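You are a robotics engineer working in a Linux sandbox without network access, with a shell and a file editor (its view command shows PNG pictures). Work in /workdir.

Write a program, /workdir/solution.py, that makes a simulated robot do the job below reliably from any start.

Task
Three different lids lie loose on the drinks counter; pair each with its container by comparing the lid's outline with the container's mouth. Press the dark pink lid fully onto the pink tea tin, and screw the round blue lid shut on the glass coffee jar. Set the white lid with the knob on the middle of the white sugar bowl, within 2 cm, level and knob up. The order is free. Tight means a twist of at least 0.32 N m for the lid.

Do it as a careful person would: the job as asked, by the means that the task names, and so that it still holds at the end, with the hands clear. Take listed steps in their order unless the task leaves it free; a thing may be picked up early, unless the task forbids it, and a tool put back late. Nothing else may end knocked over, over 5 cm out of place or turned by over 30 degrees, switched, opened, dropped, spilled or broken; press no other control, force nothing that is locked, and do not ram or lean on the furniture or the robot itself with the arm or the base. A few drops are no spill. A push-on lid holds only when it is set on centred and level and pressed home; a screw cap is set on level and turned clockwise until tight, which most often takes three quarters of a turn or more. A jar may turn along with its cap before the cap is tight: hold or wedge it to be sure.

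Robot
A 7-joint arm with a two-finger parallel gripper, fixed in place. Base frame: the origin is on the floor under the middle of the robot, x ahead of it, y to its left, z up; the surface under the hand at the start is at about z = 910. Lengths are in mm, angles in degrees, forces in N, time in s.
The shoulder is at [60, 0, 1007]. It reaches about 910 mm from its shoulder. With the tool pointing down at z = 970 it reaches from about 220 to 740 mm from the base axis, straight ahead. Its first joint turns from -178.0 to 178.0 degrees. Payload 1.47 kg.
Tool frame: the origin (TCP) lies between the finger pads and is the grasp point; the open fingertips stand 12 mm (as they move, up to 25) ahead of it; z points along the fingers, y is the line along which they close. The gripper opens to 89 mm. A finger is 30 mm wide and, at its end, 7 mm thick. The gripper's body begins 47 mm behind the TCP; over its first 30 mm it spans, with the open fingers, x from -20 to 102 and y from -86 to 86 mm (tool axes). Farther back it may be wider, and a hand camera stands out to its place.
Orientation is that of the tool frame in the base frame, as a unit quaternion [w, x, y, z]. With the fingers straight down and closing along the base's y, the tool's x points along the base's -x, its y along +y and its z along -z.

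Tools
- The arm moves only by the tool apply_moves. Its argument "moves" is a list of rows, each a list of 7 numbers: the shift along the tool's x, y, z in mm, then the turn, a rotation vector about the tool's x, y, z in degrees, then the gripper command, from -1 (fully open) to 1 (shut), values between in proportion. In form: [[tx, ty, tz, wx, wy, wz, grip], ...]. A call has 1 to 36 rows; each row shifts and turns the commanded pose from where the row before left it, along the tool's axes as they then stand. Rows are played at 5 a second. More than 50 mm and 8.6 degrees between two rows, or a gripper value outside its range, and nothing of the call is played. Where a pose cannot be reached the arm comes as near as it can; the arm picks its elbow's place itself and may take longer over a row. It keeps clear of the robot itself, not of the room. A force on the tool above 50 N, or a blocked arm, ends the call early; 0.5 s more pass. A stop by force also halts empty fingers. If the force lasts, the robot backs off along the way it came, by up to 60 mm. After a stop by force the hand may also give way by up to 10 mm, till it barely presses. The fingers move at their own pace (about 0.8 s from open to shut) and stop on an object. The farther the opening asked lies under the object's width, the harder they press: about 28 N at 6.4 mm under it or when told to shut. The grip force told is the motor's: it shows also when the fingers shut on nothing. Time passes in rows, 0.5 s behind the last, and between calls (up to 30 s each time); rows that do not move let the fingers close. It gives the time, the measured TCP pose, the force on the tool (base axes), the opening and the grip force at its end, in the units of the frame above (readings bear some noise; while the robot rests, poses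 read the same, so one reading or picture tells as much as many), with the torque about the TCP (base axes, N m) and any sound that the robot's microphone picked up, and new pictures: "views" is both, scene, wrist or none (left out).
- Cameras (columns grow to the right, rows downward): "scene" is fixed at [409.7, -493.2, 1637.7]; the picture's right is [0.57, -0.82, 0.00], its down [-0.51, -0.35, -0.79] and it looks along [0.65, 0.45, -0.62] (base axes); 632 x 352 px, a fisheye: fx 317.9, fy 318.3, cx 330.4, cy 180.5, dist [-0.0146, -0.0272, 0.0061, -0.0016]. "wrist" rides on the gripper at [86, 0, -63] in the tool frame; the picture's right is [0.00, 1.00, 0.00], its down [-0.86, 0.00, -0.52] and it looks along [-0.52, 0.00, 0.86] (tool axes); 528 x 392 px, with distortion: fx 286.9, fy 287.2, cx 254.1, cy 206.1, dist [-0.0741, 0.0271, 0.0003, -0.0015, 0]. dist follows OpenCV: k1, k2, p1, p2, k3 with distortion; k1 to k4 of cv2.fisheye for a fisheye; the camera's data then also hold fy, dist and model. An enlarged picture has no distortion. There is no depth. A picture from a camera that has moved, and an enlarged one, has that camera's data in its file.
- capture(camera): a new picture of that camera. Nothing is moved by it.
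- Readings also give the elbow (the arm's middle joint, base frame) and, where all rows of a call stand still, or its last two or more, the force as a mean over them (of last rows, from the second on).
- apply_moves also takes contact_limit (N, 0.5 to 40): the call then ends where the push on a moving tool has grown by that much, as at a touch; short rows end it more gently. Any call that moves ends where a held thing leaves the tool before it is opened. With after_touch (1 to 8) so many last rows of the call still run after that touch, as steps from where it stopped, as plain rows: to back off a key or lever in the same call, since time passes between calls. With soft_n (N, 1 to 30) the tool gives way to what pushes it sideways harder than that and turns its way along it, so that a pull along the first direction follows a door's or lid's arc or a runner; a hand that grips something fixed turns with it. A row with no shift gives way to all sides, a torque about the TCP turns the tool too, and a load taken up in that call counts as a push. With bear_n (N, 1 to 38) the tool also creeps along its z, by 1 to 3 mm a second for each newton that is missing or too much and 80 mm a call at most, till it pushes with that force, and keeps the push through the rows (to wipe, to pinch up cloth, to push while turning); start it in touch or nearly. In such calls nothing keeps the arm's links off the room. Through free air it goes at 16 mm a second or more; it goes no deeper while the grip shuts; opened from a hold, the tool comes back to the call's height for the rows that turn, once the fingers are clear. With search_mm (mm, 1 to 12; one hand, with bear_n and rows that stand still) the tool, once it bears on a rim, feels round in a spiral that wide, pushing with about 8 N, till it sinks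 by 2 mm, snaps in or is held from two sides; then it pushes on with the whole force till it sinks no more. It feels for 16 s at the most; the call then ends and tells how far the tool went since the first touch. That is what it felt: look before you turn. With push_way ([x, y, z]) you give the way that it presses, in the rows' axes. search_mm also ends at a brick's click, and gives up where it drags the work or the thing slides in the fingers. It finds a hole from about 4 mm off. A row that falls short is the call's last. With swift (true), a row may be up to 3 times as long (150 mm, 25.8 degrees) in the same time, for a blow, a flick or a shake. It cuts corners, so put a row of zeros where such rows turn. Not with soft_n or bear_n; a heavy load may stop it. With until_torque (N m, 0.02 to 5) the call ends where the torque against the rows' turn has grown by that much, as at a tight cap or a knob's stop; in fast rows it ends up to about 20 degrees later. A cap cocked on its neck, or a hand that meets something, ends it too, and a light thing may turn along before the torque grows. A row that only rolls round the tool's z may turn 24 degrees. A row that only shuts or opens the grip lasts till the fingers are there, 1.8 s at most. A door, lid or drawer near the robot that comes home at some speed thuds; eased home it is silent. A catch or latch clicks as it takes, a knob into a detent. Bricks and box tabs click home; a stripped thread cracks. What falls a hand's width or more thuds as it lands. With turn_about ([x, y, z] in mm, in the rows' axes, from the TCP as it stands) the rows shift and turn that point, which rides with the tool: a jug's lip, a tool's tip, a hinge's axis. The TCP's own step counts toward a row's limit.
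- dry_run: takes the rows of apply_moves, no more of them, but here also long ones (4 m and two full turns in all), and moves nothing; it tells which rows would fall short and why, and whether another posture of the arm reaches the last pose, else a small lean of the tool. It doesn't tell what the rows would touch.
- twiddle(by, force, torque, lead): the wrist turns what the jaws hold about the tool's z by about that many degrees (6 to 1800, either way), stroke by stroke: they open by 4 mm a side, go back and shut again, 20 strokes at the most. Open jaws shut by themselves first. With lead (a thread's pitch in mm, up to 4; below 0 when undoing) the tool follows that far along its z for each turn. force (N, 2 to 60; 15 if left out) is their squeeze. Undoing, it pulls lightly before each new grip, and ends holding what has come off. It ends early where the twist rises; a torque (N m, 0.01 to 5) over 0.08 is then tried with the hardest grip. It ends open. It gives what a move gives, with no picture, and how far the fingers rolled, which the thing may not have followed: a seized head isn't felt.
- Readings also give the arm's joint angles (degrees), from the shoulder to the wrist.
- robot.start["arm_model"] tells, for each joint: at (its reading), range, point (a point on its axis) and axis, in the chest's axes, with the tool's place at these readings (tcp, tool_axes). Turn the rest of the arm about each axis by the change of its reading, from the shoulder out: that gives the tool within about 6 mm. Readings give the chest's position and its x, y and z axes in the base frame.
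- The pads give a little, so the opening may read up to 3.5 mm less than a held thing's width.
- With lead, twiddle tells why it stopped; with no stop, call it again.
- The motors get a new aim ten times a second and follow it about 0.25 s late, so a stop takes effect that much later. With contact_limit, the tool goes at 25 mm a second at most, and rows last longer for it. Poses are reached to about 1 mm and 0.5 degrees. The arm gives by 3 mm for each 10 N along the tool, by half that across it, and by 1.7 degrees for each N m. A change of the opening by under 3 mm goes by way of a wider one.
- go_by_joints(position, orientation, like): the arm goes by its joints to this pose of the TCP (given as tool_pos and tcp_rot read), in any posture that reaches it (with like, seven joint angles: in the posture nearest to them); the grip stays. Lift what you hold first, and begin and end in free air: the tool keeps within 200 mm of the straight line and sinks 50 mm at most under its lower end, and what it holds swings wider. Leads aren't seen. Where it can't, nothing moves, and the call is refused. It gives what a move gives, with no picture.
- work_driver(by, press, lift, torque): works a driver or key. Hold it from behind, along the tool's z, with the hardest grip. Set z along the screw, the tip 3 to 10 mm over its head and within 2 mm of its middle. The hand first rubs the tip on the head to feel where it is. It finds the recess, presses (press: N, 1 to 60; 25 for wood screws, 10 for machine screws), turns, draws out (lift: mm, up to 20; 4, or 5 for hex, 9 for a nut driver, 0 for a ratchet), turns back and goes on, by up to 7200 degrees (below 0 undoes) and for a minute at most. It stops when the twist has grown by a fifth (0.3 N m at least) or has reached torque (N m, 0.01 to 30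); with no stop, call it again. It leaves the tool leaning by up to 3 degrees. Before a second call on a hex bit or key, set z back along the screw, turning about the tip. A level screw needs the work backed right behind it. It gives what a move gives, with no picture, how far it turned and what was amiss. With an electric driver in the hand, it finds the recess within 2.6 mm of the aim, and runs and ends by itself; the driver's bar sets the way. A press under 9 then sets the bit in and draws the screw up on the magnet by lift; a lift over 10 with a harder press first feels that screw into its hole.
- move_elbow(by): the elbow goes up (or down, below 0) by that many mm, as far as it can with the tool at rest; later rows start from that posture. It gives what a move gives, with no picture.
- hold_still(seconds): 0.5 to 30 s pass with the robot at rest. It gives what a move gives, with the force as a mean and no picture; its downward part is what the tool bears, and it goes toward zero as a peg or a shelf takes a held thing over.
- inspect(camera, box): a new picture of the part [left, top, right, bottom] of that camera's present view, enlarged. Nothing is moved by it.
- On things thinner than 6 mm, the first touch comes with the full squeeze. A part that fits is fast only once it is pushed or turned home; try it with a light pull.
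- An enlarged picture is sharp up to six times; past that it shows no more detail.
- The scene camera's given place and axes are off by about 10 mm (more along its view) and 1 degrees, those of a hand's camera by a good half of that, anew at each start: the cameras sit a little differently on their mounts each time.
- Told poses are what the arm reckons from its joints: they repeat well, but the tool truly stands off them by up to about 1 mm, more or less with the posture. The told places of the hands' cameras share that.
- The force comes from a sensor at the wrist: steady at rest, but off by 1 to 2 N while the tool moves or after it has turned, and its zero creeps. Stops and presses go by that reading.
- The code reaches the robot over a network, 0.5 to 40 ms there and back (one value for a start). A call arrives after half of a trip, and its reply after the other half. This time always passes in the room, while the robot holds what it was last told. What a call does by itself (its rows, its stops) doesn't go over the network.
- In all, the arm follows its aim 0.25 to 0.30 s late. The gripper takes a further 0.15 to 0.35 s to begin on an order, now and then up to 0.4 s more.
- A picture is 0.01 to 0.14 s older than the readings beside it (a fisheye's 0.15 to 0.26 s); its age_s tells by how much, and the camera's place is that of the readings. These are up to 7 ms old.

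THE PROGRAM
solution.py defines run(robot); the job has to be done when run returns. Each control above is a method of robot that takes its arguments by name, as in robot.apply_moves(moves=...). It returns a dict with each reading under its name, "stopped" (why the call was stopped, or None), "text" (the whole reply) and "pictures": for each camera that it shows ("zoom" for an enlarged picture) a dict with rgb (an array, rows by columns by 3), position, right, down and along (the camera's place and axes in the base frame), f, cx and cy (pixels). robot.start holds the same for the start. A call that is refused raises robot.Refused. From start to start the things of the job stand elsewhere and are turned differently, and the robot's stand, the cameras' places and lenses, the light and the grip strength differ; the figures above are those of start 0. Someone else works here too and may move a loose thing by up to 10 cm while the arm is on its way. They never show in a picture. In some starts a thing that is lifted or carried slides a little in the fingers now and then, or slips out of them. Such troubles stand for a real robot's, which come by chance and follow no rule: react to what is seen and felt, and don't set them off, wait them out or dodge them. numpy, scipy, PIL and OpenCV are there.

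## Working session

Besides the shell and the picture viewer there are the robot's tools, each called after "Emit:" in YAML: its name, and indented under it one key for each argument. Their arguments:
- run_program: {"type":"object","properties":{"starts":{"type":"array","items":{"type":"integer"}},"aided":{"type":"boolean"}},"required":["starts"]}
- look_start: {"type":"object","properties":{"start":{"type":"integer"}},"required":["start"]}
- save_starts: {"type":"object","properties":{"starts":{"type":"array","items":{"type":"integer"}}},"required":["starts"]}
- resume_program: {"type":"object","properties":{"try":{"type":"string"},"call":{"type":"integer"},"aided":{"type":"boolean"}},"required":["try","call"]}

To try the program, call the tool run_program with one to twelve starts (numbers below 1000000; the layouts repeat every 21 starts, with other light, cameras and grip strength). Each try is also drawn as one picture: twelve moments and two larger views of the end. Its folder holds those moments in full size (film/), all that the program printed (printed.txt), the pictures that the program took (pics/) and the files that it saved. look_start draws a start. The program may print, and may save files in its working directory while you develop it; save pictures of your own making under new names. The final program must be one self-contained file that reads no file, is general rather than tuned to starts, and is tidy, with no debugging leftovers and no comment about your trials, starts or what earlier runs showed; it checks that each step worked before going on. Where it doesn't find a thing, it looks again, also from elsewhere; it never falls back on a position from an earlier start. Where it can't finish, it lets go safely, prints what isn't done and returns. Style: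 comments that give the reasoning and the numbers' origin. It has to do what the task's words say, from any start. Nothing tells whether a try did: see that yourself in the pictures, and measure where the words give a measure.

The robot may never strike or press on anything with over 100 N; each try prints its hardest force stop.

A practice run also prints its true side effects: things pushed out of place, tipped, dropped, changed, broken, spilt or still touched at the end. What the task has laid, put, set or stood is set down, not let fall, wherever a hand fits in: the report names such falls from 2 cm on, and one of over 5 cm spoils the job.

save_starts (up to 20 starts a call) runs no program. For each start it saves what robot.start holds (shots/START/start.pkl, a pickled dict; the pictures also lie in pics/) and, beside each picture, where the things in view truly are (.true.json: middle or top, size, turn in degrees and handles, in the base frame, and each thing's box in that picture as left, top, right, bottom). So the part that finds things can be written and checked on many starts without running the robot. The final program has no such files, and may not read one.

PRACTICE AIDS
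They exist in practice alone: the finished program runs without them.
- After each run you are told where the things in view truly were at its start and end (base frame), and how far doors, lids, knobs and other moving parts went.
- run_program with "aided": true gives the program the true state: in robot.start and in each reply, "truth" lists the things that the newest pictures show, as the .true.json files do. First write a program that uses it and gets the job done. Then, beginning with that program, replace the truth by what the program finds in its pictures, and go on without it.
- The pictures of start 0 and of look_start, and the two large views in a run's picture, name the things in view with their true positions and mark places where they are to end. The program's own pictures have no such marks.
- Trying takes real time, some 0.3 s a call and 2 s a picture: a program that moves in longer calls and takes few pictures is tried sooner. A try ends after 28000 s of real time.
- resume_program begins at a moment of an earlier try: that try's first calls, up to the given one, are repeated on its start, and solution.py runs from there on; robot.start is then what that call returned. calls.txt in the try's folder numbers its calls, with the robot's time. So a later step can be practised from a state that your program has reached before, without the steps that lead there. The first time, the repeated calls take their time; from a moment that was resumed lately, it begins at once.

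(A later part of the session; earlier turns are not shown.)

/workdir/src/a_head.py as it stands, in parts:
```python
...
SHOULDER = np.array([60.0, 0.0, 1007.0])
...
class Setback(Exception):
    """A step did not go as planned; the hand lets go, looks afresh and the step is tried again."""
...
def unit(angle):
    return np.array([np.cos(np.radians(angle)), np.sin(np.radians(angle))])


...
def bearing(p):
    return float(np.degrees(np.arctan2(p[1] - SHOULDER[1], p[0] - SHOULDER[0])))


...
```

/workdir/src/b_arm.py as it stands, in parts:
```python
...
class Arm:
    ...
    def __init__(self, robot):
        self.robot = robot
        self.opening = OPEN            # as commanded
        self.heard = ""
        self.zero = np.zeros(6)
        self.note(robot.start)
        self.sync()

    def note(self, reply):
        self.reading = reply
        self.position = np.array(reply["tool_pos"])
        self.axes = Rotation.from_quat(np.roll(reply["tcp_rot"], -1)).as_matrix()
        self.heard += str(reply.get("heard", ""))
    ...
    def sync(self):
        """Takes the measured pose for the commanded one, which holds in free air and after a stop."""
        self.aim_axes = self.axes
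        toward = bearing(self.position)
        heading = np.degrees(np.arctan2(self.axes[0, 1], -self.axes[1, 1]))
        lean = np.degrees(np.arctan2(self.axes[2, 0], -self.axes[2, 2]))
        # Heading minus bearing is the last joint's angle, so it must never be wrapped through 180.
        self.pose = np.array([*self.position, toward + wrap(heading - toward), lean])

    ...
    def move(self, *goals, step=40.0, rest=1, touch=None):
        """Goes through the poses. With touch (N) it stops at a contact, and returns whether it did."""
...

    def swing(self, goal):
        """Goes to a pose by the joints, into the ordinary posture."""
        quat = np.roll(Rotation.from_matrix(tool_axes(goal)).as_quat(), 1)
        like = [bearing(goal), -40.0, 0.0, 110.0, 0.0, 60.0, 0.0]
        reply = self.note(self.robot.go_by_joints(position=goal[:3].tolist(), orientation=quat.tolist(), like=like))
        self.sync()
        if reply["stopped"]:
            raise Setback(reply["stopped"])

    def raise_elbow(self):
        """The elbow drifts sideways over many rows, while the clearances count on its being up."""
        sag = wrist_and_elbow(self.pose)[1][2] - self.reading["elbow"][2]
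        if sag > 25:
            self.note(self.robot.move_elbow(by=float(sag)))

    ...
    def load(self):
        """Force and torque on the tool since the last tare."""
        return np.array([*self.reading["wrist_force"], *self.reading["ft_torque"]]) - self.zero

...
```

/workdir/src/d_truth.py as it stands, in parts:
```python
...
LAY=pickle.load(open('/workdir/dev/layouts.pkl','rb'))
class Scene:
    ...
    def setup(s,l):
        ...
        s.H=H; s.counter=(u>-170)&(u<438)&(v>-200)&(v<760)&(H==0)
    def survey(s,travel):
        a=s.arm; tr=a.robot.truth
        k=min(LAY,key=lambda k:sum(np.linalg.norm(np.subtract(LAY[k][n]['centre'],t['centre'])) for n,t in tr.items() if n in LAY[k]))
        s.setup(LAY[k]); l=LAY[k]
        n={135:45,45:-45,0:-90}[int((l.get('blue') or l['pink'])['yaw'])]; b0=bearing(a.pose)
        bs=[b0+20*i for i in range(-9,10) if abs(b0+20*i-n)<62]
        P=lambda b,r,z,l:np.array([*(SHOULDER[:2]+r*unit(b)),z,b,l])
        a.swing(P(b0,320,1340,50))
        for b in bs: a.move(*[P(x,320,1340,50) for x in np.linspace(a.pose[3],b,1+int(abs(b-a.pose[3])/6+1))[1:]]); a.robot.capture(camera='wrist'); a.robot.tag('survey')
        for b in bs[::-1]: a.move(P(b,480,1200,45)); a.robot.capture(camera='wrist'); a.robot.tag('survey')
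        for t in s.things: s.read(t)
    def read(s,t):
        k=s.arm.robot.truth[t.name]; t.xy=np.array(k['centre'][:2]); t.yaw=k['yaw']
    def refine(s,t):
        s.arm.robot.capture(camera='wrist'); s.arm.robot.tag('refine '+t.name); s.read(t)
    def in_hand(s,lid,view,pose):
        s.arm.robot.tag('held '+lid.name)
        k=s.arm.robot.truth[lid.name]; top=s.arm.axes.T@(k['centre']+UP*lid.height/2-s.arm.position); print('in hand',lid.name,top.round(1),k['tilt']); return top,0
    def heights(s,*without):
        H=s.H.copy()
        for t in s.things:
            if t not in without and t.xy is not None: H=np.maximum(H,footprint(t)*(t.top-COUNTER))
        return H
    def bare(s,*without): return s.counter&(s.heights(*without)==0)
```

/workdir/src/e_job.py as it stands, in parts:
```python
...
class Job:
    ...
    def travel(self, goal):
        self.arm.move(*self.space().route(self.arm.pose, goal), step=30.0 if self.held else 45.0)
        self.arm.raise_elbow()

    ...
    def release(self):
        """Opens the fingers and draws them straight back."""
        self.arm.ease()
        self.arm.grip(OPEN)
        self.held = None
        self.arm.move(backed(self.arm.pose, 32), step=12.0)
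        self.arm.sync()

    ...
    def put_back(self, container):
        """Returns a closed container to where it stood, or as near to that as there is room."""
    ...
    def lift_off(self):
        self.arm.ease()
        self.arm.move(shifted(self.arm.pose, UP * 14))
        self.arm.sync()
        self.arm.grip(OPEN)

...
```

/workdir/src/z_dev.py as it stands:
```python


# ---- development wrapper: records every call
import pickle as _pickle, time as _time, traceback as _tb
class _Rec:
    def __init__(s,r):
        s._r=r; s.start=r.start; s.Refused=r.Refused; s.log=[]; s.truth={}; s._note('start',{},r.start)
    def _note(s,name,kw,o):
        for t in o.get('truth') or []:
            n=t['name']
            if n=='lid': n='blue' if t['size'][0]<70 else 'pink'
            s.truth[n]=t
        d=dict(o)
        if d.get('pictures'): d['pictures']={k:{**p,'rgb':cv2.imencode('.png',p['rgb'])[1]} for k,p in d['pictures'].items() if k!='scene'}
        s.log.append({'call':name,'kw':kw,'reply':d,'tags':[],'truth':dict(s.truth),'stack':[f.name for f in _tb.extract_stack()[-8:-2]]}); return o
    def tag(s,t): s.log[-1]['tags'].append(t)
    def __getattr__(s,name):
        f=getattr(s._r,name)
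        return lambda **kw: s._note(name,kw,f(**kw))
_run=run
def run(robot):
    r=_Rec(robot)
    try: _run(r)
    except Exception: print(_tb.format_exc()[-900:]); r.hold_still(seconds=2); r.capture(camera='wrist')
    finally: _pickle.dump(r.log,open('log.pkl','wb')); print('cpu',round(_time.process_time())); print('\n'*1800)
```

```bash
cd /workdir && cat src/e_job.py
```

```text
# ---------------------------------------------------------------------------------------------- the job

HOVER = 55.0                       # from this far back along the tool, a thing shows whole between the fingers
SKIM = 9.0                         # containers are carried this far above the counter, so they cannot fall


def grasp_pose(thing, heading, lean):
    """The pose at which the fingers' lowest corner is grip_depth below the thing's top."""
    tilt = np.radians(lean)
    tip = tip_length(thing.grip_width)
    z = thing.top - thing.grip_depth + tip * np.cos(tilt) + 15 * np.sin(tilt)     # a finger is 30 mm wide
    # The pads' last 20 mm straddle the thing's axis.
    return np.array([*(thing.xy - unit(heading) * max(tip - 14, 0) * np.sin(tilt)), z, heading, lean])


def backed(pose, by=HOVER):
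    return shifted(pose, -by * tool_axes(pose)[:, 2])


def headings(thing, xy=None):
    """The headings that suit a thing's shape and keep the last joint well inside its range."""
    toward = bearing(thing.xy if xy is None else xy)
    turns = wrap(thing.yaw - toward + 90 * np.arange(4)) if thing.square else np.arange(-150, 151, 15)
    return [toward + turn for turn in sorted(turns, key=abs) if abs(turn) <= 160]


def merit(gap, pose):
    """Ranks poses: clearance counts up to 35 mm, then an unturned and upright hand."""
    return min(gap, 35.0) - 0.08 * abs(pose[3] - bearing(pose)) - 0.15 * pose[4] if gap > 4 else -np.inf


class Job:
    def __init__(self, robot):
        self.arm = Arm(robot)
        self.scene = Scene(self.arm)
        self.held = None               # the thing in the fingers
        self.taken_at = None           # the pose at which it was taken
        self.homes = {}                # where containers stood before they were brought nearer

    # ---- moving and grasping

    def space(self, *without):
        lid = self.held if self.held in self.scene.lids.values() else None
        return Space(self.scene.heights(self.held, *without), self.held.grip_width if self.held else OPEN, lid)

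    def travel(self, goal):
        self.arm.move(*self.space().route(self.arm.pose, goal), step=30.0 if self.held else 45.0)
        self.arm.raise_elbow()

    def choose_grasp(self, thing, leans, way=(), beneath=None):
        """The best grasp from which the hand also stays clear along a way, with its merit."""
        space = self.space(thing, beneath)
        options = []
        for heading, lean in product(headings(thing), leans):
            pose = grasp_pose(thing, heading, lean)
            poses = [pose, backed(pose, HOVER / 2), backed(pose)] + [shifted(pose, s + UP * SKIM) for s in way]
            options.append((merit(space.clearance(poses), pose), pose))
        return max(options, key=lambda option: option[0])

    def take(self, thing, leans, way=(), beneath=None):
        """Looks at a thing from close by until it stands still under the hand, then grips it."""
        arm = self.arm
        value, pose = self.choose_grasp(thing, leans, way, beneath)
        if value == -np.inf:
            raise Setback(f"there is no room to take the {thing.name}")
        self.travel(backed(pose))
        planned = thing.xy
        for _ in range(4):
            before = thing.xy
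            self.scene.refine(thing)
            if np.linalg.norm(thing.xy - planned) > 20:
                raise Setback(f"the {thing.name} has moved")
            heading = pose[3] + (wrap(thing.yaw - pose[3], 90) if thing.square else 0)
            pose = grasp_pose(thing, heading, pose[4])
            if np.linalg.norm(thing.xy - before) < 2:
                break
            arm.move(backed(pose))
        else:
            raise Setback(f"the {thing.name} does not stand still")
        arm.settle(backed(pose, 35))
        if arm.move(pose, step=5.0, touch=5.0):
            raise Setback(f"the hand touched something on its way to the {thing.name}")
        width = arm.grip(0.0)
        if not -4 < width - thing.grip_width < 4:          # the pads give by up to 3.5 mm
            raise Setback(f"the fingers shut to {width:.0f} mm on the {thing.name}")
        self.held, self.taken_at = thing, pose

    def release(self):
        """Opens the fingers and draws them straight back."""
        self.arm.ease()
        self.arm.grip(OPEN)
        self.held = None
        self.arm.move(backed(self.arm.pose, 32), step=12.0)
        self.arm.sync()

    def lower(self, depth, force=3.0):
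        """Goes down until it touches; returns the TCP's height there."""
        if not self.arm.move(shifted(self.arm.pose, -UP * depth), step=2.0, touch=force):
            raise Setback("nothing was felt where a touch was due")
        return self.arm.position[2]

    def let_go(self):
        """After a setback: puts what is held back on the counter, and gets the hand clear."""
        arm = self.arm
        arm.ease()
        if self.held and arm.reading["opening"] > 8:
            if self.held in self.scene.lids.values():
                arm.move(shifted(arm.pose, UP * 25))
                self.travel(shifted(self.taken_at, UP * 20))
            arm.move(shifted(arm.pose, -UP * 40), step=3.0, touch=3.0)
        self.release()

    # ---- bringing containers within reach of the upright tool

    def work_merit(self, space, container, xy):
        """How well a container could be closed at a place, and with which heading."""
        options = []
        for heading in headings(container, xy):
            over = np.array([*xy, container.top + 35, heading, 0.0])
            poses = [self.sight_pose(over), over]
            # A cap is turned in strokes to both sides of the heading.
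            for turn in (0,) if container.square else range(-STROKE // 2, STROKE // 2 + 1, 15):
                poses.append(over + [0, 0, -35, turn, 0])
            if container.square or abs(heading - bearing(xy)) <= 75:
                options.append((merit(space.clearance(poses), over), heading))
        return max(options)

    @staticmethod
    def sight_pose(over):
        """Drawn back so that the camera sees a container's mouth beyond the lid in the hand."""
        return shifted(over, np.append(-62 * unit(over[3]), 4.0))

    def carry(self, container, way):
        """Moves a container along a way just above the counter: by its rim, or by its lid once that is fast."""
        arm, lid = self.arm, self.scene.lids[container]
        handle = lid if lid.foot > container.height / 2 else container
        goal = container.xy + way[-1][:2]
        self.take(handle, CARRY_LEANS, way, container)
        self.held, start = container, handle.xy
        lifted = shifted(arm.pose, UP * SKIM)
        arm.move(lifted, step=4.0)
        way = way[:-1] + [np.append(goal - start, 0.0)]
        if arm.move(*[shifted(lifted, shift) for shift in way], step=10.0, touch=4.0):
            raise Setback(f"the {container.name} touched something on its way")
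        self.lower(SKIM + 8)
        container.xy = handle.xy = start + arm.position[:2] - lifted[:2]
        self.release()
        arm.move(backed(arm.pose, HOVER - 32))
        self.scene.refine(handle)
        container.xy, container.yaw = handle.xy, handle.yaw

    def bring_near(self, container):
        """Makes sure that the upright tool can work on a container, moving it as little as it may."""
        scene, space = self.scene, self.space(container)
        if self.work_merit(space, container, container.xy)[0] > 5 and radius(container.xy) < UPRIGHT_REACH + 8:
            return
        lanes = Lanes(container, scene.bare(container))
        # Keep room round the container, and leave room for the hand that is to take its lid.
        from_lid = np.linalg.norm(MAP - scene.lids[container].xy, axis=-1)
        cost = lanes.cost + 4 * np.maximum(35 - lanes.gap, 0) + np.maximum(150 - from_lid, 0)
        cost[(radius(MAP) > UPRIGHT_REACH - 15) | (radius(MAP) < 380)] = np.inf
        while np.isfinite(cost.min()):
            spot = MAP.reshape(-1, 2)[cost.argmin()]
            way = lanes.to(spot)
            if min(self.work_merit(space, container, spot)[0], self.choose_grasp(container, CARRY_LEANS, way)[0] + 10) > 8:
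                self.homes.setdefault(container, container.xy)
                return self.carry(container, way)
            cost[np.linalg.norm(MAP - spot, axis=-1) < 25] = np.inf
        raise Setback(f"there is no way to bring the {container.name} within reach")

    def put_back(self, container):
        """Returns a closed container to where it stood, or as near to that as there is room."""
        home = self.homes[container]
        lanes = Lanes(container, self.scene.bare(container, self.scene.lids[container]))
        cost = np.linalg.norm(MAP - home, axis=-1) + 1.5 * np.maximum(20 - lanes.gap, 0)
        cost[~np.isfinite(lanes.cost)] = np.inf
        self.carry(container, lanes.to(MAP.reshape(-1, 2)[cost.argmin()]))
        del self.homes[container]

    # ---- the three lids

    def offer(self, lid, container, heading):
        """Brings the held lid level and centred to just above the container's mouth.

        Returns how far the lid's top then is above the TCP.
        """
        arm, scene = self.arm, self.scene
        lean = self.taken_at[4]
        drop = self.taken_at[2] - (lid.top - lid.height)
        arm.move(shifted(arm.pose, UP * 25), step=10.0)
        self.travel(self.sight_pose(np.array([*container.xy, container.top + drop + 12, heading, lean])))
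        planned = container.xy
        for _ in range(4):
            before = container.xy
            view = scene.refine(container)
            if np.linalg.norm(container.xy - planned) > 20:
                raise Setback(f"the {container.name} has moved")
            if np.linalg.norm(container.xy - before) < 1:
                break
        else:
            raise Setback(f"the {container.name} does not stand still")
        top, pitch = scene.in_hand(lid, view, self.taken_at)
        if container.square:
            heading += wrap(container.yaw - heading, 90)
        pose = np.array([*container.xy, container.top + lid.height + 5, heading, lean - pitch])
        offset = tool_axes(pose) @ top
        pose = shifted(pose, -offset)
        arm.move(shifted(pose, UP * 6), rest=0, step=20.0)
        arm.settle(pose)
        arm.tare()
        return offset[2]

    def cover_bowl(self):
        arm, scene = self.arm, self.scene
        bowl, lid = scene.bowl, scene.white_lid
        # The lid needs no push, so a far bowl is reached by leaning the hand, from the grasp on.
        space, options = Space(scene.heights(lid, bowl), OPEN), []
        for lean in (0, 10, 20, 30, 40):
            value, grasp = self.choose_grasp(lid, [lean])
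            for heading in headings(bowl):
                over = np.array([*bowl.xy, grasp[2] - lid.foot + bowl.height + 12, heading, lean])
                gap = space.clearance([self.sight_pose(over), over, shifted(over, -UP * 22), backed(over, 35)])
                options.append((value + merit(gap, over), lean, heading))
        value, lean, heading = max(options)
        if value == -np.inf:
            raise Setback("there is no room to set the white lid on the bowl")
        self.take(lid, [lean])
        above = self.offer(lid, bowl, heading)
        top = self.lower(25) + above
        print("white top", top)
        lid.xy, lid.foot = bowl.xy, top - COUNTER - lid.height
        self.release()
        arm.move(backed(arm.pose, HOVER - 32))
        scene.refine(lid)

    def close_tin(self):
        arm, scene = self.arm, self.scene
        tin, lid = scene.tin, scene.pink_lid
        self.bring_near(tin)
        heading = self.work_merit(self.space(tin, lid), tin, tin.xy)[1]
        self.take(lid, [0])
        above = self.offer(lid, tin, heading)
        top = self.lower(26) + above
        arm.heard = ""
        arm.bear(10.0)
        print("pink top", top, arm.position[2] + above, arm.heard)
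        lid.xy, lid.yaw, lid.foot = tin.xy, tin.yaw, 98.0
        self.release()
        print("pink touch", self.fingertips_on(lid, 50.0, arm.pose[3]))
        arm.bear(30.0)
        print("pink pressed", arm.position[2] - tip_length(arm.reading["opening"]), arm.heard, arm.load())
        self.lift_off()
        scene.refine(lid)

    def fingertips_on(self, lid, opening, heading):
        """Sets both fingertips on a lid's top; returns the height at which they touch."""
        arm = self.arm
        pose = np.array([*lid.xy, lid.top + tip_length(opening) + 7, heading, 0.0])
        arm.settle(pose)
        arm.grip(opening)
        arm.tare()
        return self.lower(14) - tip_length(opening)

    def lift_off(self):
        self.arm.ease()
        self.arm.move(shifted(self.arm.pose, UP * 14))
        self.arm.sync()
        self.arm.grip(OPEN)

    def close_jar(self):
        arm, scene = self.arm, self.scene
        jar, lid = scene.jar, scene.blue_lid
        self.bring_near(jar)
        heading = self.work_merit(self.space(jar, lid), jar, jar.xy)[1]
        self.take(lid, [0])
        above = self.offer(lid, jar, heading)
        top = self.lower(32) + above
        print("blue top", top)
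        lid.xy, lid.foot = jar.xy, 142.0
        for _ in range(8):
            arm.bear(14.0, rows=4)
            turn = arm.pose[3] - (heading - STROKE / 2)
            snug = arm.bear(14.0, turn, rows=int(turn / 5), until_torque=0.12)
            print("stroke", snug, arm.pose.round(1), arm.load().round(2))
            arm.ease()
            lid.xy = jar.xy = arm.position[:2]
            if snug:
                break
            arm.grip(OPEN)
            arm.settle(grasp_pose(lid, heading + STROKE / 2, 0))
            arm.tare()
            arm.grip(0.0)
        self.release()
        scene.refine(lid)
        print("blue touch", self.fingertips_on(lid, 42.0, heading + 30))
        arm.bear(38.0)
        for _ in range(2):
            load = arm.load()
            arm.nudge(np.append(0.3 * load[:2], GIVE * (load[2] - 44)))
            print("deeper", arm.load().round(2))
        for _ in range(6):
            arm.nudge(turn=5.0, rows=4)
            print("twist", arm.load().round(2))
        self.lift_off()
        print("free", arm.load().round(2))
        scene.refine(lid)
        jar.xy = lid.xy


STROKE = 120
CARRY_LEANS = (15, 25, 35, 45, 55)


def run(robot):
    job = Job(robot)
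    scene = job.scene
    scene.survey(job.travel)
    job.cover_bowl()
    for container, step in ((scene.tin, job.close_tin), (scene.jar, job.close_jar)):
        step()
        if container in job.homes:
            job.put_back(container)
```

```bash
cd /workdir && ls runs && cat dev/pr.sh dev/lay.py dev/mont.py && python3 - <<'E'
import pickle
for s in (9,18,2):
    L=pickle.load(open(f'runs/014_start{s}/log.pkl','rb'))
    print('=====',s,len(L))
    for e in L[-3:]:
        print(e['call'],str(e['kw'])[:200]); print(e['reply']['text'][:900])
E
```

```text
003_start1
004_start1
005_start1
006_start1
007_start11
008_start11
009_start11
010_start9
011_start17
012_start1
014_start18
014_start2
014_start9
#!/bin/bash
# print the output of the last N runs
for d in $(ls -d /workdir/runs/* | sort -V | tail -${1:-1}); do echo "== $d"; sed -e "s/\"joints allow a turn about the tool's z of\": \[[^]]*\],\? \?//" -e 's/\.0\b//g' -e 's/, /,/g' -e 's/  {}//' -e "s/{'mean force': [^}]*\],\?}//" -e 's/; the commanded pose now.*//' $d/printed.txt | grep -v "^ *$" | cut -c1-${2:-330}; done
import pickle, json, numpy as np, glob, os
L={}
for p in glob.glob('shots/*/pics/*.true.json'):
    s=int(p.split('/')[1])
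    for t in json.load(open(p))['things']:
        n=t['name']
        if n=='lid': n='blue' if t['size'][0]<70 else 'pink'
        L.setdefault(s%21,{})[n]=t
for p in glob.glob('runs/*/log.pkl'):
    k=int(p.split('start')[1].split('/')[0])%21
    if all(n in L[k] for n in('kitchen scale','water jug','paper cup','blue','pink','spray bottle','sponge')): continue
    for e in pickle.load(open(p,'rb'))[:40]:
        o=e['reply'] if isinstance(e,dict) else e[1]
        for t in o.get('truth') or []:
            n=t['name']
            if n=='lid': n='blue' if t['size'][0]<70 else 'pink'
            L[k].setdefault(n,t)
pickle.dump(L,open('dev/layouts.pkl','wb'))
if __name__=='__main__':
  for k in sorted(L):
    l=L[k]
    y=(l.get('blue') or l.get('pink') or {'yaw':45})['yaw']
    n={135:45,45:-45,0:-90}[int(y)]
    nv=np.array([np.cos(np.radians(n)),np.sin(np.radians(n))]); tv=np.array([-nv[1],nv[0]])
    o=f'{k:2d} n={n:3d} '
    for nm,ab in(('coffee jar','J'),('tea tin','T'),('sugar bowl','B'),('blue','b'),('pink','p'),('sugar bowl lid','w'),('water jug','jug'),('kitchen scale','sc'),('paper cup','cup')):
        if nm in l:
            c=np.array(l[nm]['centre'][:2]); o+=f'{ab}({c@nv:.0f},{c@tv:.0f}'+(f' r{np.hypot(c[0]-60,c[1]):.0f}' if len(ab)==1 else '')+') '
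    print(o)
  print(set(n for l in L.values() for n in l))
import sys, cv2, numpy as np
def mont(ims,out,cols=3,size=None):
    size=size or (528,392)
    ims=[cv2.resize(i,size,interpolation=cv2.INTER_AREA) if i.shape[1]>size[0] or i.shape[0]>size[1] else i for i in ims]
    ims=[cv2.copyMakeBorder(i,0,size[1]-i.shape[0],0,size[0]-i.shape[1],0) for i in ims]
    while len(ims)%cols: ims.append(np.zeros_like(ims[0]))
    cv2.imwrite(out,np.vstack([np.hstack(ims[i:i+cols]) for i in range(0,len(ims),cols)]))
if __name__=='__main__':
    ims=[]
    for p in sys.argv[2:]:
        i=cv2.imread(p); cv2.putText(i,p.split('/')[-1][:-4],(5,15),0,.5,(0,255,255),1); ims.append(i)
    mont(ims,'/workdir/dev/m.png',int(sys.argv[1]))
===== 9 13
apply_moves {'moves': [[-0.782720293677585, -27.889837679250604, -0.9328097219866706, 3.8302222155948895, 4.1113621054659315e-15, -3.213938048432694, -1.0], [-0.7827202936776313, -27.889837679250668, -0.932809721
time: 13.3
tool_pos: [144.7, 307.9, 1339.8]
tcp_rot: [-0.256, 0.721, 0.549, 0.336]
wrist_force: [0.0, -0.4, 0.1]
ft_torque: [-0.01, 0.0, -0.01]
opening: 88.8
grip_force: 0.0
joint angles: [103.3, -22.8, -10.8, 77.8, 162.4, -76.0, -166.6]
elbow: [85.0, -62.1, 1297.1]
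out of reach, approached as far as the arm can: row 4 (row 4: the arm would meet the robot's body; short by 19.0 mm and 3.0 degrees)
joints allow a turn about the tool's z of: [350.0, 0.0]
chest position: [0.1, 0.0, 1006.9]
chest axes: [[1.0, 0.0, 0.0], [0.0, 1.0, 0.0], [0.0, 0.0, 1.0]]
hold_still {'seconds': 2}
time: 15.9
tool_pos: [145.0, 307.7, 1339.7]
tcp_rot: [-0.257, 0.721, 0.549, 0.336]
wrist_force: [0.0, 0.0, 0.0]
mean force: [-0.01, -0.31, 0.14]
ft_torque: [-0.03, -0.01, -0.03]
opening: 88.8
grip_force: 0.1
joint angles: [103.3, -22.8, -10.9, 77.8, 162.5, -76.0, -166.6]
elbow: [85.0, -62.1, 1297.1]
chest position: [0.1, 0.0, 1006.9]
chest axes: [[1.0, 0.0, 0.0], [0.0, 1.0, 0.0], [0.0, 0.0, 1.0]]
capture {'camera': 'wrist'}
taken
===== 18 3
start {}
time: 0.0
tool_pos: [258.6, -189.6, 1293.8]
tcp_rot: [0.0, 0.0, 1.0, 0.0]
wrist_force: [0.0, 0.0, 0.0]
ft_torque: [0.0, 0.0, 0.0]
opening: 88.8
grip_force: 0.1
joint angles: [-35.1, -21.3, -5.0, 80.4, -2.1, 120.7, 139.1]
elbow: [9.9, 29.1, 1299.3]
chest position: [0.1, -0.1, 1007.1]
chest axes: [[1.0, 0.0, 0.0], [0.0, 1.0, 0.0], [0.0, 0.0, 1.0]]
hold_still {'seconds': 2}
time: 2.6
tool_pos: [258.6, -189.6, 1293.8]
tcp_rot: [0.0, 0.0, 1.0, 0.0]
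wrist_force: [-0.1, -0.2, 0.1]
mean force: [-0.01, -0.01, 0.05]
ft_torque: [0.04, -0.01, 0.0]
opening: 88.8
grip_force: 0.1
joint angles: [-35.1, -21.3, -5.0, 80.4, -2.1, 120.7, 139.1]
elbow: [9.9, 29.1, 1299.3]
chest position: [0.1, -0.1, 1007.1]
chest axes: [[1.0, 0.0, 0.0], [0.0, 1.0, 0.0], [0.0, 0.0, 1.0]]
capture {'camera': 'wrist'}
taken
===== 2 73
apply_moves {'moves': [[0.07443385101237235, -0.026975275329295847, -13.99977613879395, -0.1103963242214023, -7.182416596386914e-18, -0.0005869539246841256, -0.12359550561797761], [0.0, 0.0, 0.0, 0.0, 0.0, 0.0, -
time: 84.2
tool_pos: [523.7, 350.6, 1058.3]
tcp_rot: [-0.002, 0.906, 0.424, 0.003]
wrist_force: [0.1, -0.2, 0.2]
ft_torque: [0.02, 0.01, 0.01]
opening: 49.3
grip_force: 0.2
joint angles: [20.2, 22.6, 22.7, 74.2, -8.5, 84.5, -8.0]
elbow: [201.1, 73.0, 1258.9]
joints allow a turn about the tool's z of: [190.0, -180.0]
chest position: [-0.2, -0.0, 1006.9]
chest axes: [[1.0, 0.0, 0.0001], [0.0, 1.0, 0.0], [-0.0001, 0.0, 1.0]]
stopped in row 2: the held thing left the tool; the commanded pose is now the measured one
hold_still {'seconds': 2}
time: 86.7
tool_pos: [523.1, 350.6, 1057.9]
tcp_rot: [-0.001, 0.906, 0.424, 0.002]
wrist_force: [0.0, -0.3, 0.0]
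mean force: [-0.07, -0.11, -0.09]
ft_torque: [0.04, -0.01, 0.0]
opening: 49.3
grip_force: 0.1
joint angles: [20.2, 22.6, 22.8, 74.2, -8.5, 84.5, -8.0]
elbow: [201.1, 73.0, 1258.9]
chest position: [-0.1, -0.0, 1006.9]
chest axes: [[1.0, 0.0, 0.0], [0.0, 1.0, 0.0], [0.0, 0.0, 1.0]]
capture {'camera': 'wrist'}
taken
```

```bash
cd /workdir && python3 dev/lay.py 2>&1 | tail -40; python3 - <<'E'
import pickle
s=pickle.load(open('shots/0/start.pkl','rb'))
print(s.keys()); print(s['arm_model']); print(s['text'][:1500])
E
```

```text
 0 n= 45 J(770,-33 r728) T(630,33 r592) B(470,-17 r428) b(312,60 r288) p(351,-80 r311) w(377,202 r414) jug(632,240) cup(372,380) 
 1 n= 45 J(520,-249 r521) T(777,-228 r758) B(357,37 r325) b(360,-139 r332) p(400,-279 r429) w(486,54 r454) jug(680,42) sc(470,-550) cup(420,181) 
 2 n= 45 J(804,64 r769) T(618,-122 r581) B(508,49 r475) b(321,59 r297) p(361,-80 r321) w(445,190 r465) jug(641,240) sc(470,-300) cup(381,380) 
 3 n= 45 J(796,-215 r773) T(612,-403 r674) B(508,-82 r467) b(360,-234 r371) w(327,-75 r286) jug(680,-54) cup(420,86) 
 4 n= 45 J(636,294 r683) T(697,7 r657) B(495,454 r672) b(360,301 r467) p(400,160 r411) w(503,317 r584) jug(680,480) sc(470,0) 
 5 n= 45 J(621,-192 r598) T(655,-491 r759) B(464,-76 r423) b(308,-190 r304) p(348,-330 r419) w(331,-83 r291) jug(628,-10) cup(368,130) 
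 6 n= 45 J(759,20 r720) T(646,-37 r604) B(429,132 r424) b(317,60 r294) p(359,-80 r318) w(460,256 r513) jug(639,240) sc(470,-300) cup(378,380) 
 7 n= 45 J(722,-305 r728) T(601,-222 r587) B(485,-74 r444) b(360,-231 r369) p(400,-371 r485) w(341,-40 r298) jug(680,-50) sc(470,-550) cup(420,89) 
 8 n= 45 J(700,-79 r659) T(491,-138 r459) B(574,49 r540) b(333,60 r308) p(373,-80 r332) w(394,218 r438) sc(470,-300) 
 9 n= 45 J(833,-69 r791) T(750,-221 r730) B(576,-32 r534) b(414,-40 r371) p(454,-180 r434) w(564,155 r557) jug(734,140) sc(470,-400) cup(474,280) 
10 n= 45 J(689,-268 r685) T(546,-298 r565) B(572,-142 r539) b(410,-141 r381) p(450,-282 r473) w(425,26 r389) cup(470,178) 
11 n=-45 J(851,-5 r810) T(696,-150 r681) B(537,-85 r511) b(360,18 r318) p(400,-122 r394) w(349,124 r317) jug(680,197) sc(470,-300) cup(420,338) 
12 n=-45 J(766,207 r742) T(564,213 r548) B(504,483 r638) b(404,360 r481) p(444,221 r439) w(390,522 r592) sc(470,-0) 
13 n= 45 J(811,-66 r769) T(675,-239 r662) B(629,-34 r587) b(403,-40 r361) p(443,-180 r424) w(414,157 r422) cup(462,280) 
14 n= 45 J(671,-131 r635) T(651,-246 r641) B(513,50 r479) b(360,19 r323) p(400,-121 r366) w(509,197 r524) jug(680,199) sc(470,-300) cup(420,339) 
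15 n=-45 J(817,190 r789) T(664,168 r634) B(683,335 r704) b(405,360 r482) p(445,220 r440) w(383,513 r581) sc(470,-0) 
16 n= 45 J(721,46 r684) T(683,-247 r673) B(425,45 r392) b(309,60 r286) p(349,-80 r308) w(453,225 r490) jug(629,240) sc(470,-300) cup(369,380) 
17 n= 45 J(803,-68 r761) T(561,-249 r559) B(479,75 r452) b(325,-40 r283) p(365,-180 r350) w(323,97 r313) jug(645,140) sc(470,-400) cup(385,280) 
18 n=-90 J(511,439 r636) T(707,25 r708) B(565,291 r610) b(360,297 r431) p(400,157 r412) w(335,417 r490) sc(470,-100) 
19 n= 45 J(746,-54 r704) T(582,-230 r571) B(495,-27 r453) b(360,-71 r319) p(400,-211 r395) w(417,106 r403) jug(680,110) sc(470,-400) cup(420,249) 
20 n= 45 J(840,-33 r798) T(710,-222 r691) B(584,-83 r543) b(360,11 r322) p(400,-130 r368) w(395,190 r423) jug(680,190) sc(470,-300) cup(420,330) 
{'coffee jar', 'sugar bowl', 'sponge', 'spray bottle', 'spray bottle trigger', 'pink', 'kitchen scale', 'blue', 'water jug', 'tea tin', 'sugar bowl lid', 'paper cup', 'kitchen scale tare button'}
dict_keys(['stopped', 'text', 'time', 'tool_pos', 'tcp_rot', 'wrist_force', 'ft_torque', 'opening', 'grip_force', 'joint angles', 'elbow', 'chest position', 'chest axes', 'pictures', 'arm_model'])
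{'at': [51.59, -23.14, 0.87, 86.52, 0.35, 116.6, -127.59], 'range': [[-175.0, 175.0], [-116.0, 118.0], [-175.0, 175.0], [-3.0, 181.0], [-175.0, 175.0], [-95.0, 178.0], [-175.0, 175.0]], 'point': [[60.0, 0.0, 0.0], [60.0, 0.0, 0.0], [-11.6, -90.2, 269.4], [17.8, -51.9, 290.1], [182.4, 163.9, 512.8], [182.4, 163.9, 512.8], [228.7, 224.2, 415.9]], 'axis': [[0.0, 0.0, 1.0], [-0.7836, 0.6213, 0.0], [-0.2442, -0.308, 0.9195], [-0.7921, 0.6103, -0.006], [0.5435, 0.7098, 0.4482], [-0.7938, 0.6081, -0.0005], [0.0006, 0.0, -1.0]], 'slides': [False, False, False, False, False, False, False], 'tcp': [228.8, 224.2, 266.1], 'tool_axes': [[-1.0, -0.0024, -0.0006], [-0.0024, 1.0, 0.0], [0.0006, 0.0, -1.0]]}
time: 0.0
tool_pos: [228.8, 224.2, 1273.2]
tcp_rot: [0.0, -0.001, 1.0, 0.0]
wrist_force: [0.0, 0.0, 0.0]
ft_torque: [0.0, 0.0, 0.0]
opening: 88.9
grip_force: 0.0
joint angles: [51.6, -23.1, 0.9, 86.5, 0.4, 116.6, -127.6]
elbow: [18.1, -52.0, 1296.9]
chest position: [0.0, 0.1, 1007.0]
chest axes: [[1.0, 0.0, 0.0], [0.0, 1.0, 0.0], [0.0, 0.0, 1.0]]
```

```bash
cd /workdir && ls runs/014_start2/pics | head -50 && python3 dev/mont.py 4 $(ls runs/014_start2/pics/*wrist.png | head -12) && python3 - <<'E'
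import pickle
for s in (2,9):
  L=pickle.load(open(f'runs/014_start{s}/log.pkl','rb'))
  for e in L[:28]:
    r=e['reply']
    if 'joint angles' in r: print(e['call'],r['time'],r['tool_pos'],r['joint angles'],r['elbow'])
E
```

```text
000_scene.json
000_scene.png
000_wrist.json
000_wrist.png
004_wrist.json
004_wrist.png
006_wrist.json
006_wrist.png
008_wrist.json
008_wrist.png
010_wrist.json
010_wrist.png
013_wrist.json
013_wrist.png
015_wrist.json
015_wrist.png
017_wrist.json
017_wrist.png
020_wrist.json
020_wrist.png
022_wrist.json
022_wrist.png
024_wrist.json
024_wrist.png
027_wrist.json
027_wrist.png
029_wrist.json
029_wrist.png
032_wrist.json
032_wrist.png
040_wrist.json
040_wrist.png
051_wrist.json
051_wrist.png
054_wrist.json
054_wrist.png
062_wrist.json
062_wrist.png
087_wrist.json
087_wrist.png
start 0.0 [396.3, 59.2, 1243.8] [92.6, -34.0, -45.9, 84.7, -26.9, 117.6, -141.2] [104.0, -131.0, 1270.0]
go_by_joints 3.5 [374.8, 55.7, 1339.5] [9.8, -52.2, 0.2, 118.0, -0.1, 64.1, 0.0] [-136.0, -34.1, 1228.0]
apply_moves 5.0 [375.6, -55.8, 1339.5] [-1.5, -52.0, -3.0, 117.6, -7.0, 64.6, 5.8] [-139.1, 3.0, 1228.9]
apply_moves 6.6 [375.2, 55.2, 1340.7] [9.6, -51.8, 0.0, 117.4, 0.5, 64.4, -0.1] [-135.1, -33.0, 1230.0]
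apply_moves 8.2 [337.3, 159.7, 1340.1] [20.7, -52.0, 3.1, 117.3, 7.9, 64.9, -6.0] [-126.9, -66.9, 1229.0]
apply_moves 9.7 [265.4, 244.6, 1340.9] [32.1, -52.6, 5.8, 117.1, 15.5, 66.2, -12.0] [-113.0, -102.0, 1226.9]
apply_moves 11.3 [169.4, 300.1, 1341.2] [43.3, -53.5, 8.4, 116.8, 23.0, 68.1, -17.9] [-94.1, -135.2, 1222.8]
apply_moves 12.8 [60.3, 320.1, 1341.8] [54.1, -54.3, 10.7, 115.8, 30.1, 71.5, -23.1] [-70.1, -163.1, 1219.8]
apply_moves 14.8 [60.1, 480.0, 1201.3] [49.8, -35.1, 29.7, 125.0, 33.9, 43.8, -24.1] [-44.1, -82.9, 1273.0]
apply_moves 16.5 [224.6, 450.9, 1201.8] [37.6, -33.0, 24.5, 125.6, 27.0, 41.3, -19.4] [-48.0, -56.1, 1278.9]
apply_moves 18.3 [368.8, 367.1, 1200.4] [25.5, -31.4, 18.8, 126.1, 20.5, 39.8, -14.7] [-47.0, -31.9, 1283.1]
apply_moves 20.0 [476.1, 239.7, 1199.9] [13.2, -30.2, 13.2, 126.4, 13.7, 38.7, -9.8] [-43.0, -12.1, 1286.0]
apply_moves 21.8 [532.3, 82.4, 1198.7] [1.3, -29.7, 6.7, 126.9, 7.7, 37.9, -5.5] [-40.0, 4.0, 1287.0]
apply_moves 23.6 [532.1, -83.9, 1198.0] [-10.9, -29.3, 0.6, 126.9, 1.2, 37.8, -0.9] [-36.0, 19.0, 1288.1]
apply_moves 28.3 [179.0, 450.5, 1014.7] [27.7, -3.4, 46.2, 111.7, 2.9, 70.5, -2.1] [58.8, 42.1, 1302.2]
start 0.0 [313.7, 197.8, 1234.4] [51.6, -21.1, -9.2, 92.3, -3.5, 108.6, -138.0] [31.1, -49.8, 1298.7]
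go_by_joints 4.7 [312.1, 197.1, 1339.9] [108.3, -29.1, -22.9, 80.8, 135.3, -84.9, -146.9] [111.1, -89.0, 1286.1]
apply_moves 6.8 [379.9, -12.4, 1340.2] [80.4, -32.3, -25.3, 81.7, 127.4, -89.7, -141.8] [62.9, -119.0, 1279.9]
apply_moves 8.4 [364.9, 98.4, 1339.7] [90.1, -29.5, -23.6, 80.7, 134.4, -85.6, -146.5] [81.0, -102.0, 1286.0]
apply_moves 10.0 [312.6, 196.2, 1339.7] [99.8, -27.1, -21.6, 79.4, 141.8, -82.5, -151.4] [94.0, -86.1, 1290.1]
apply_moves 11.6 [230.0, 270.7, 1340.0] [108.9, -25.3, -18.2, 78.8, 148.4, -79.7, -155.9] [101.0, -71.0, 1292.9]
apply_moves 13.3 [144.7, 307.9, 1339.8] [103.3, -22.8, -10.8, 77.8, 162.4, -76.0, -166.6] [85.0, -62.1, 1297.1]
hold_still 15.9 [145.0, 307.7, 1339.7] [103.3, -22.8, -10.9, 77.8, 162.5, -76.0, -166.6] [85.0, -62.1, 1297.1]
```

View /workdir/dev/m.png

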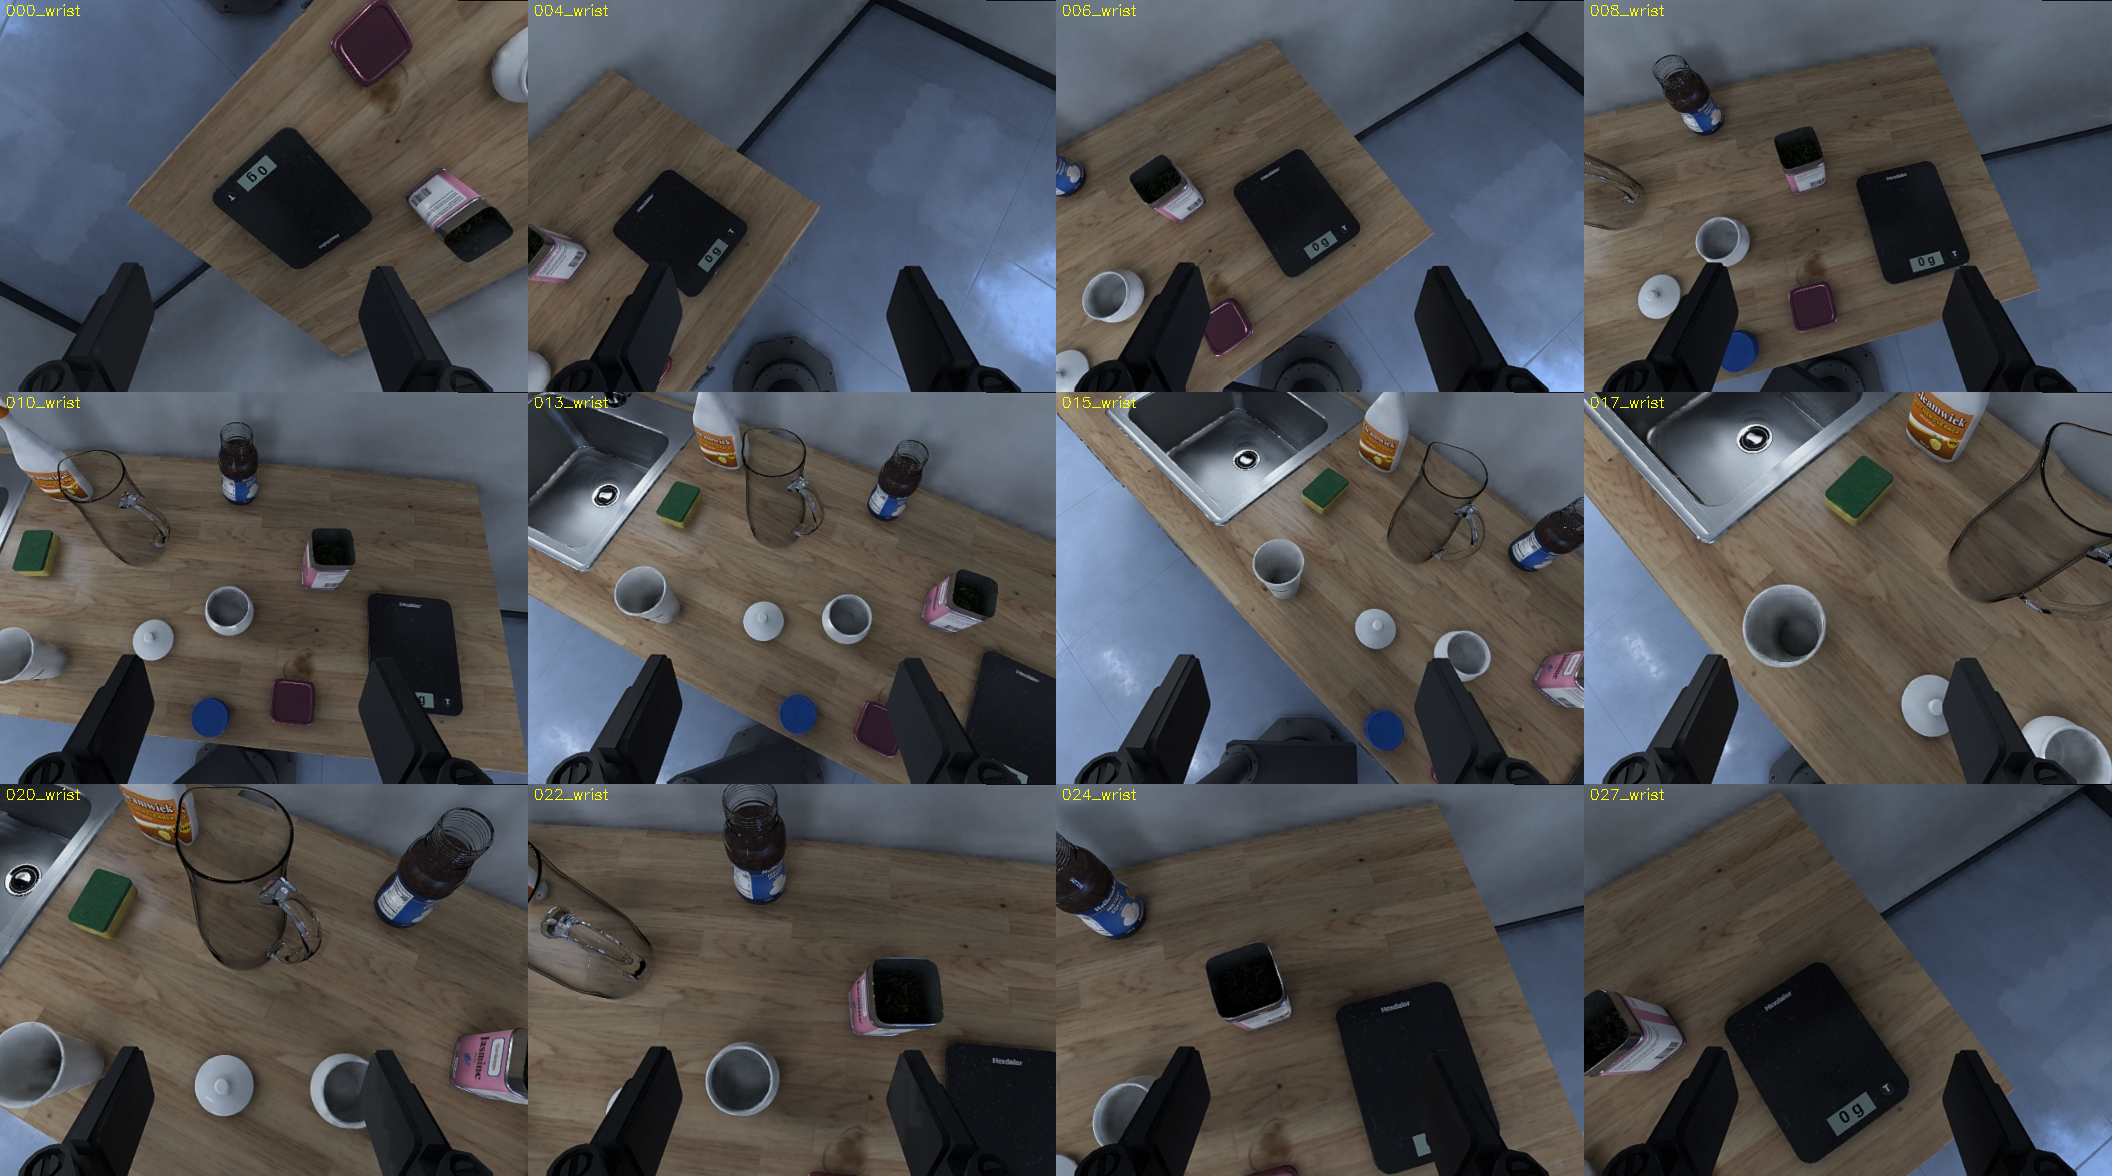

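```bash
cd /workdir && python3 - <<'E'
import re
p='src/b_arm.py'; s=open(p).read()
s=s.replace('''        toward = bearing(self.position)
        heading = np''','''        toward = bearing(self.position) - self.reading["joint angles"][6]
        heading = np''')
s=s.replace("# Heading minus bearing is the last joint's angle, so it must never be wrapped through 180.","# Bearing minus heading is the last joint's angle, which tells which way round the hand is wound.")
a=s.index('    def swing'); b=s.index('    def raise_elbow')
s=s[:a]+s[b:]
s=s.replace('''        self.sync()
        if stopped:
            raise Setback(stopped)

    def ease''','''        self.sync()
        # Half-open fingertips that come off a lid's top are reported like a thing that has slipped out.
        if stopped and not (self.opening and "left the tool" in stopped):
            raise Setback(stopped)

    def ease''')
open(p,'w').write(s)

p='src/d_truth.py'; s=open(p).read()
a=s.index('    def survey'); b=s.index('    def read')
s=s[:a]+'''    def survey(s,travel):
        a=s.arm; tr=a.robot.truth
        P=lambda b,r,z,l,h=0:np.array([*(SHOULDER[:2]+r*unit(b)),z,b+h,l])
        def arc(b): a.move(*[P(x,330,1330,50) for x in np.linspace(a.pose[3],b,1+int(abs(b-a.pose[3])/6+1))[1:]])
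        def snap(t): a.robot.capture(camera='wrist'); a.robot.tag(t)
        b0=bearing(a.pose)
        if s.bowl.xy is None:
            k=min(LAY,key=lambda k:sum(np.linalg.norm(np.subtract(LAY[k][n]['centre'],t['centre'])) for n,t in tr.items() if n in LAY[k]))
            s.setup(LAY[k]); l=LAY[k]
            n={135:45,45:-45,0:-90}[int((l.get('blue') or l['pink'])['yaw'])]
            bs=[b0+20*i for i in range(-9,10) if -45<b0+20*i-n<62]
            if abs(bs[-1]-b0)<abs(bs[0]-b0): bs=bs[::-1]
            a.move(np.array([*a.pose[:3],b0,0])); a.raise_elbow()
            a.move(P(b0,330,1330,50))
            for b in bs: arc(b); snap('survey')
            for t in s.things: s.read(t)
            s.mid=m=np.mean([bearing(t.xy) for t in s.things]); arc(m)
            a.move(P(m,380,1150,0))
            for h in (0,60,120,-60,-120): a.move(P(m,380,1150,0,h)); snap('roll')
            a.move(P(m,380,1150,0))
        else:
            travel(P(s.mid,380,1150,0)); a.move(P(s.mid,330,1330,50))
            for b in (-20,20,0): arc(s.mid+b); snap('resurvey')
            a.move(P(s.mid,380,1150,0))
        for t in s.things: s.read(t)
'''+s[b:]
open(p,'w').write(s)

p='src/e_job.py'; s=open(p).read()
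a=s.index('    def lift_off'); b=s.index('    def close_jar')
s=s[:a]+s[b:]
s=s.replace('self.lift_off()','self.release()')
s=s.replace('''        step()
        if container in job.homes:
            job.put_back(container)
''','''        scene.survey(job.travel)
        step()
        if container in job.homes:
            job.put_back(container)
    scene.survey(job.travel)
''')
open(p,'w').write(s)
E
cat > dev/build.sh <<'E'
#!/bin/bash
cd /workdir; cat src/a_head.py src/b_arm.py src/c_space.py ${1:-src/d_scene.py} src/e_job.py src/z_dev.py > solution.py; python3 -m py_compile solution.py
E
chmod +x dev/build.sh; dev/build.sh src/d_truth.py; python3 - <<'E'
import pickle,glob,numpy as np
R=[]
for p in glob.glob('/workdir/shots/*/start.pkl'):
    s=pickle.load(open(p,'rb')); t=s['tool_pos']; R.append([np.hypot(t[0]-60,t[1]),t[2],np.degrees(np.arctan2(t[1],t[0]-60)),*s['joint angles'],s['pictures']['wrist']['f']])
R=np.array(R); print(R.min(0).round(),R.max(0).round())
E
```

```text
[ 260. 1184. -107. -117.  -49.  -49.   68.  -27.   99. -147.  287.] [ 452. 1312.  100.   99.   -0.   46.   99.   34.  134.  148.  287.]
```

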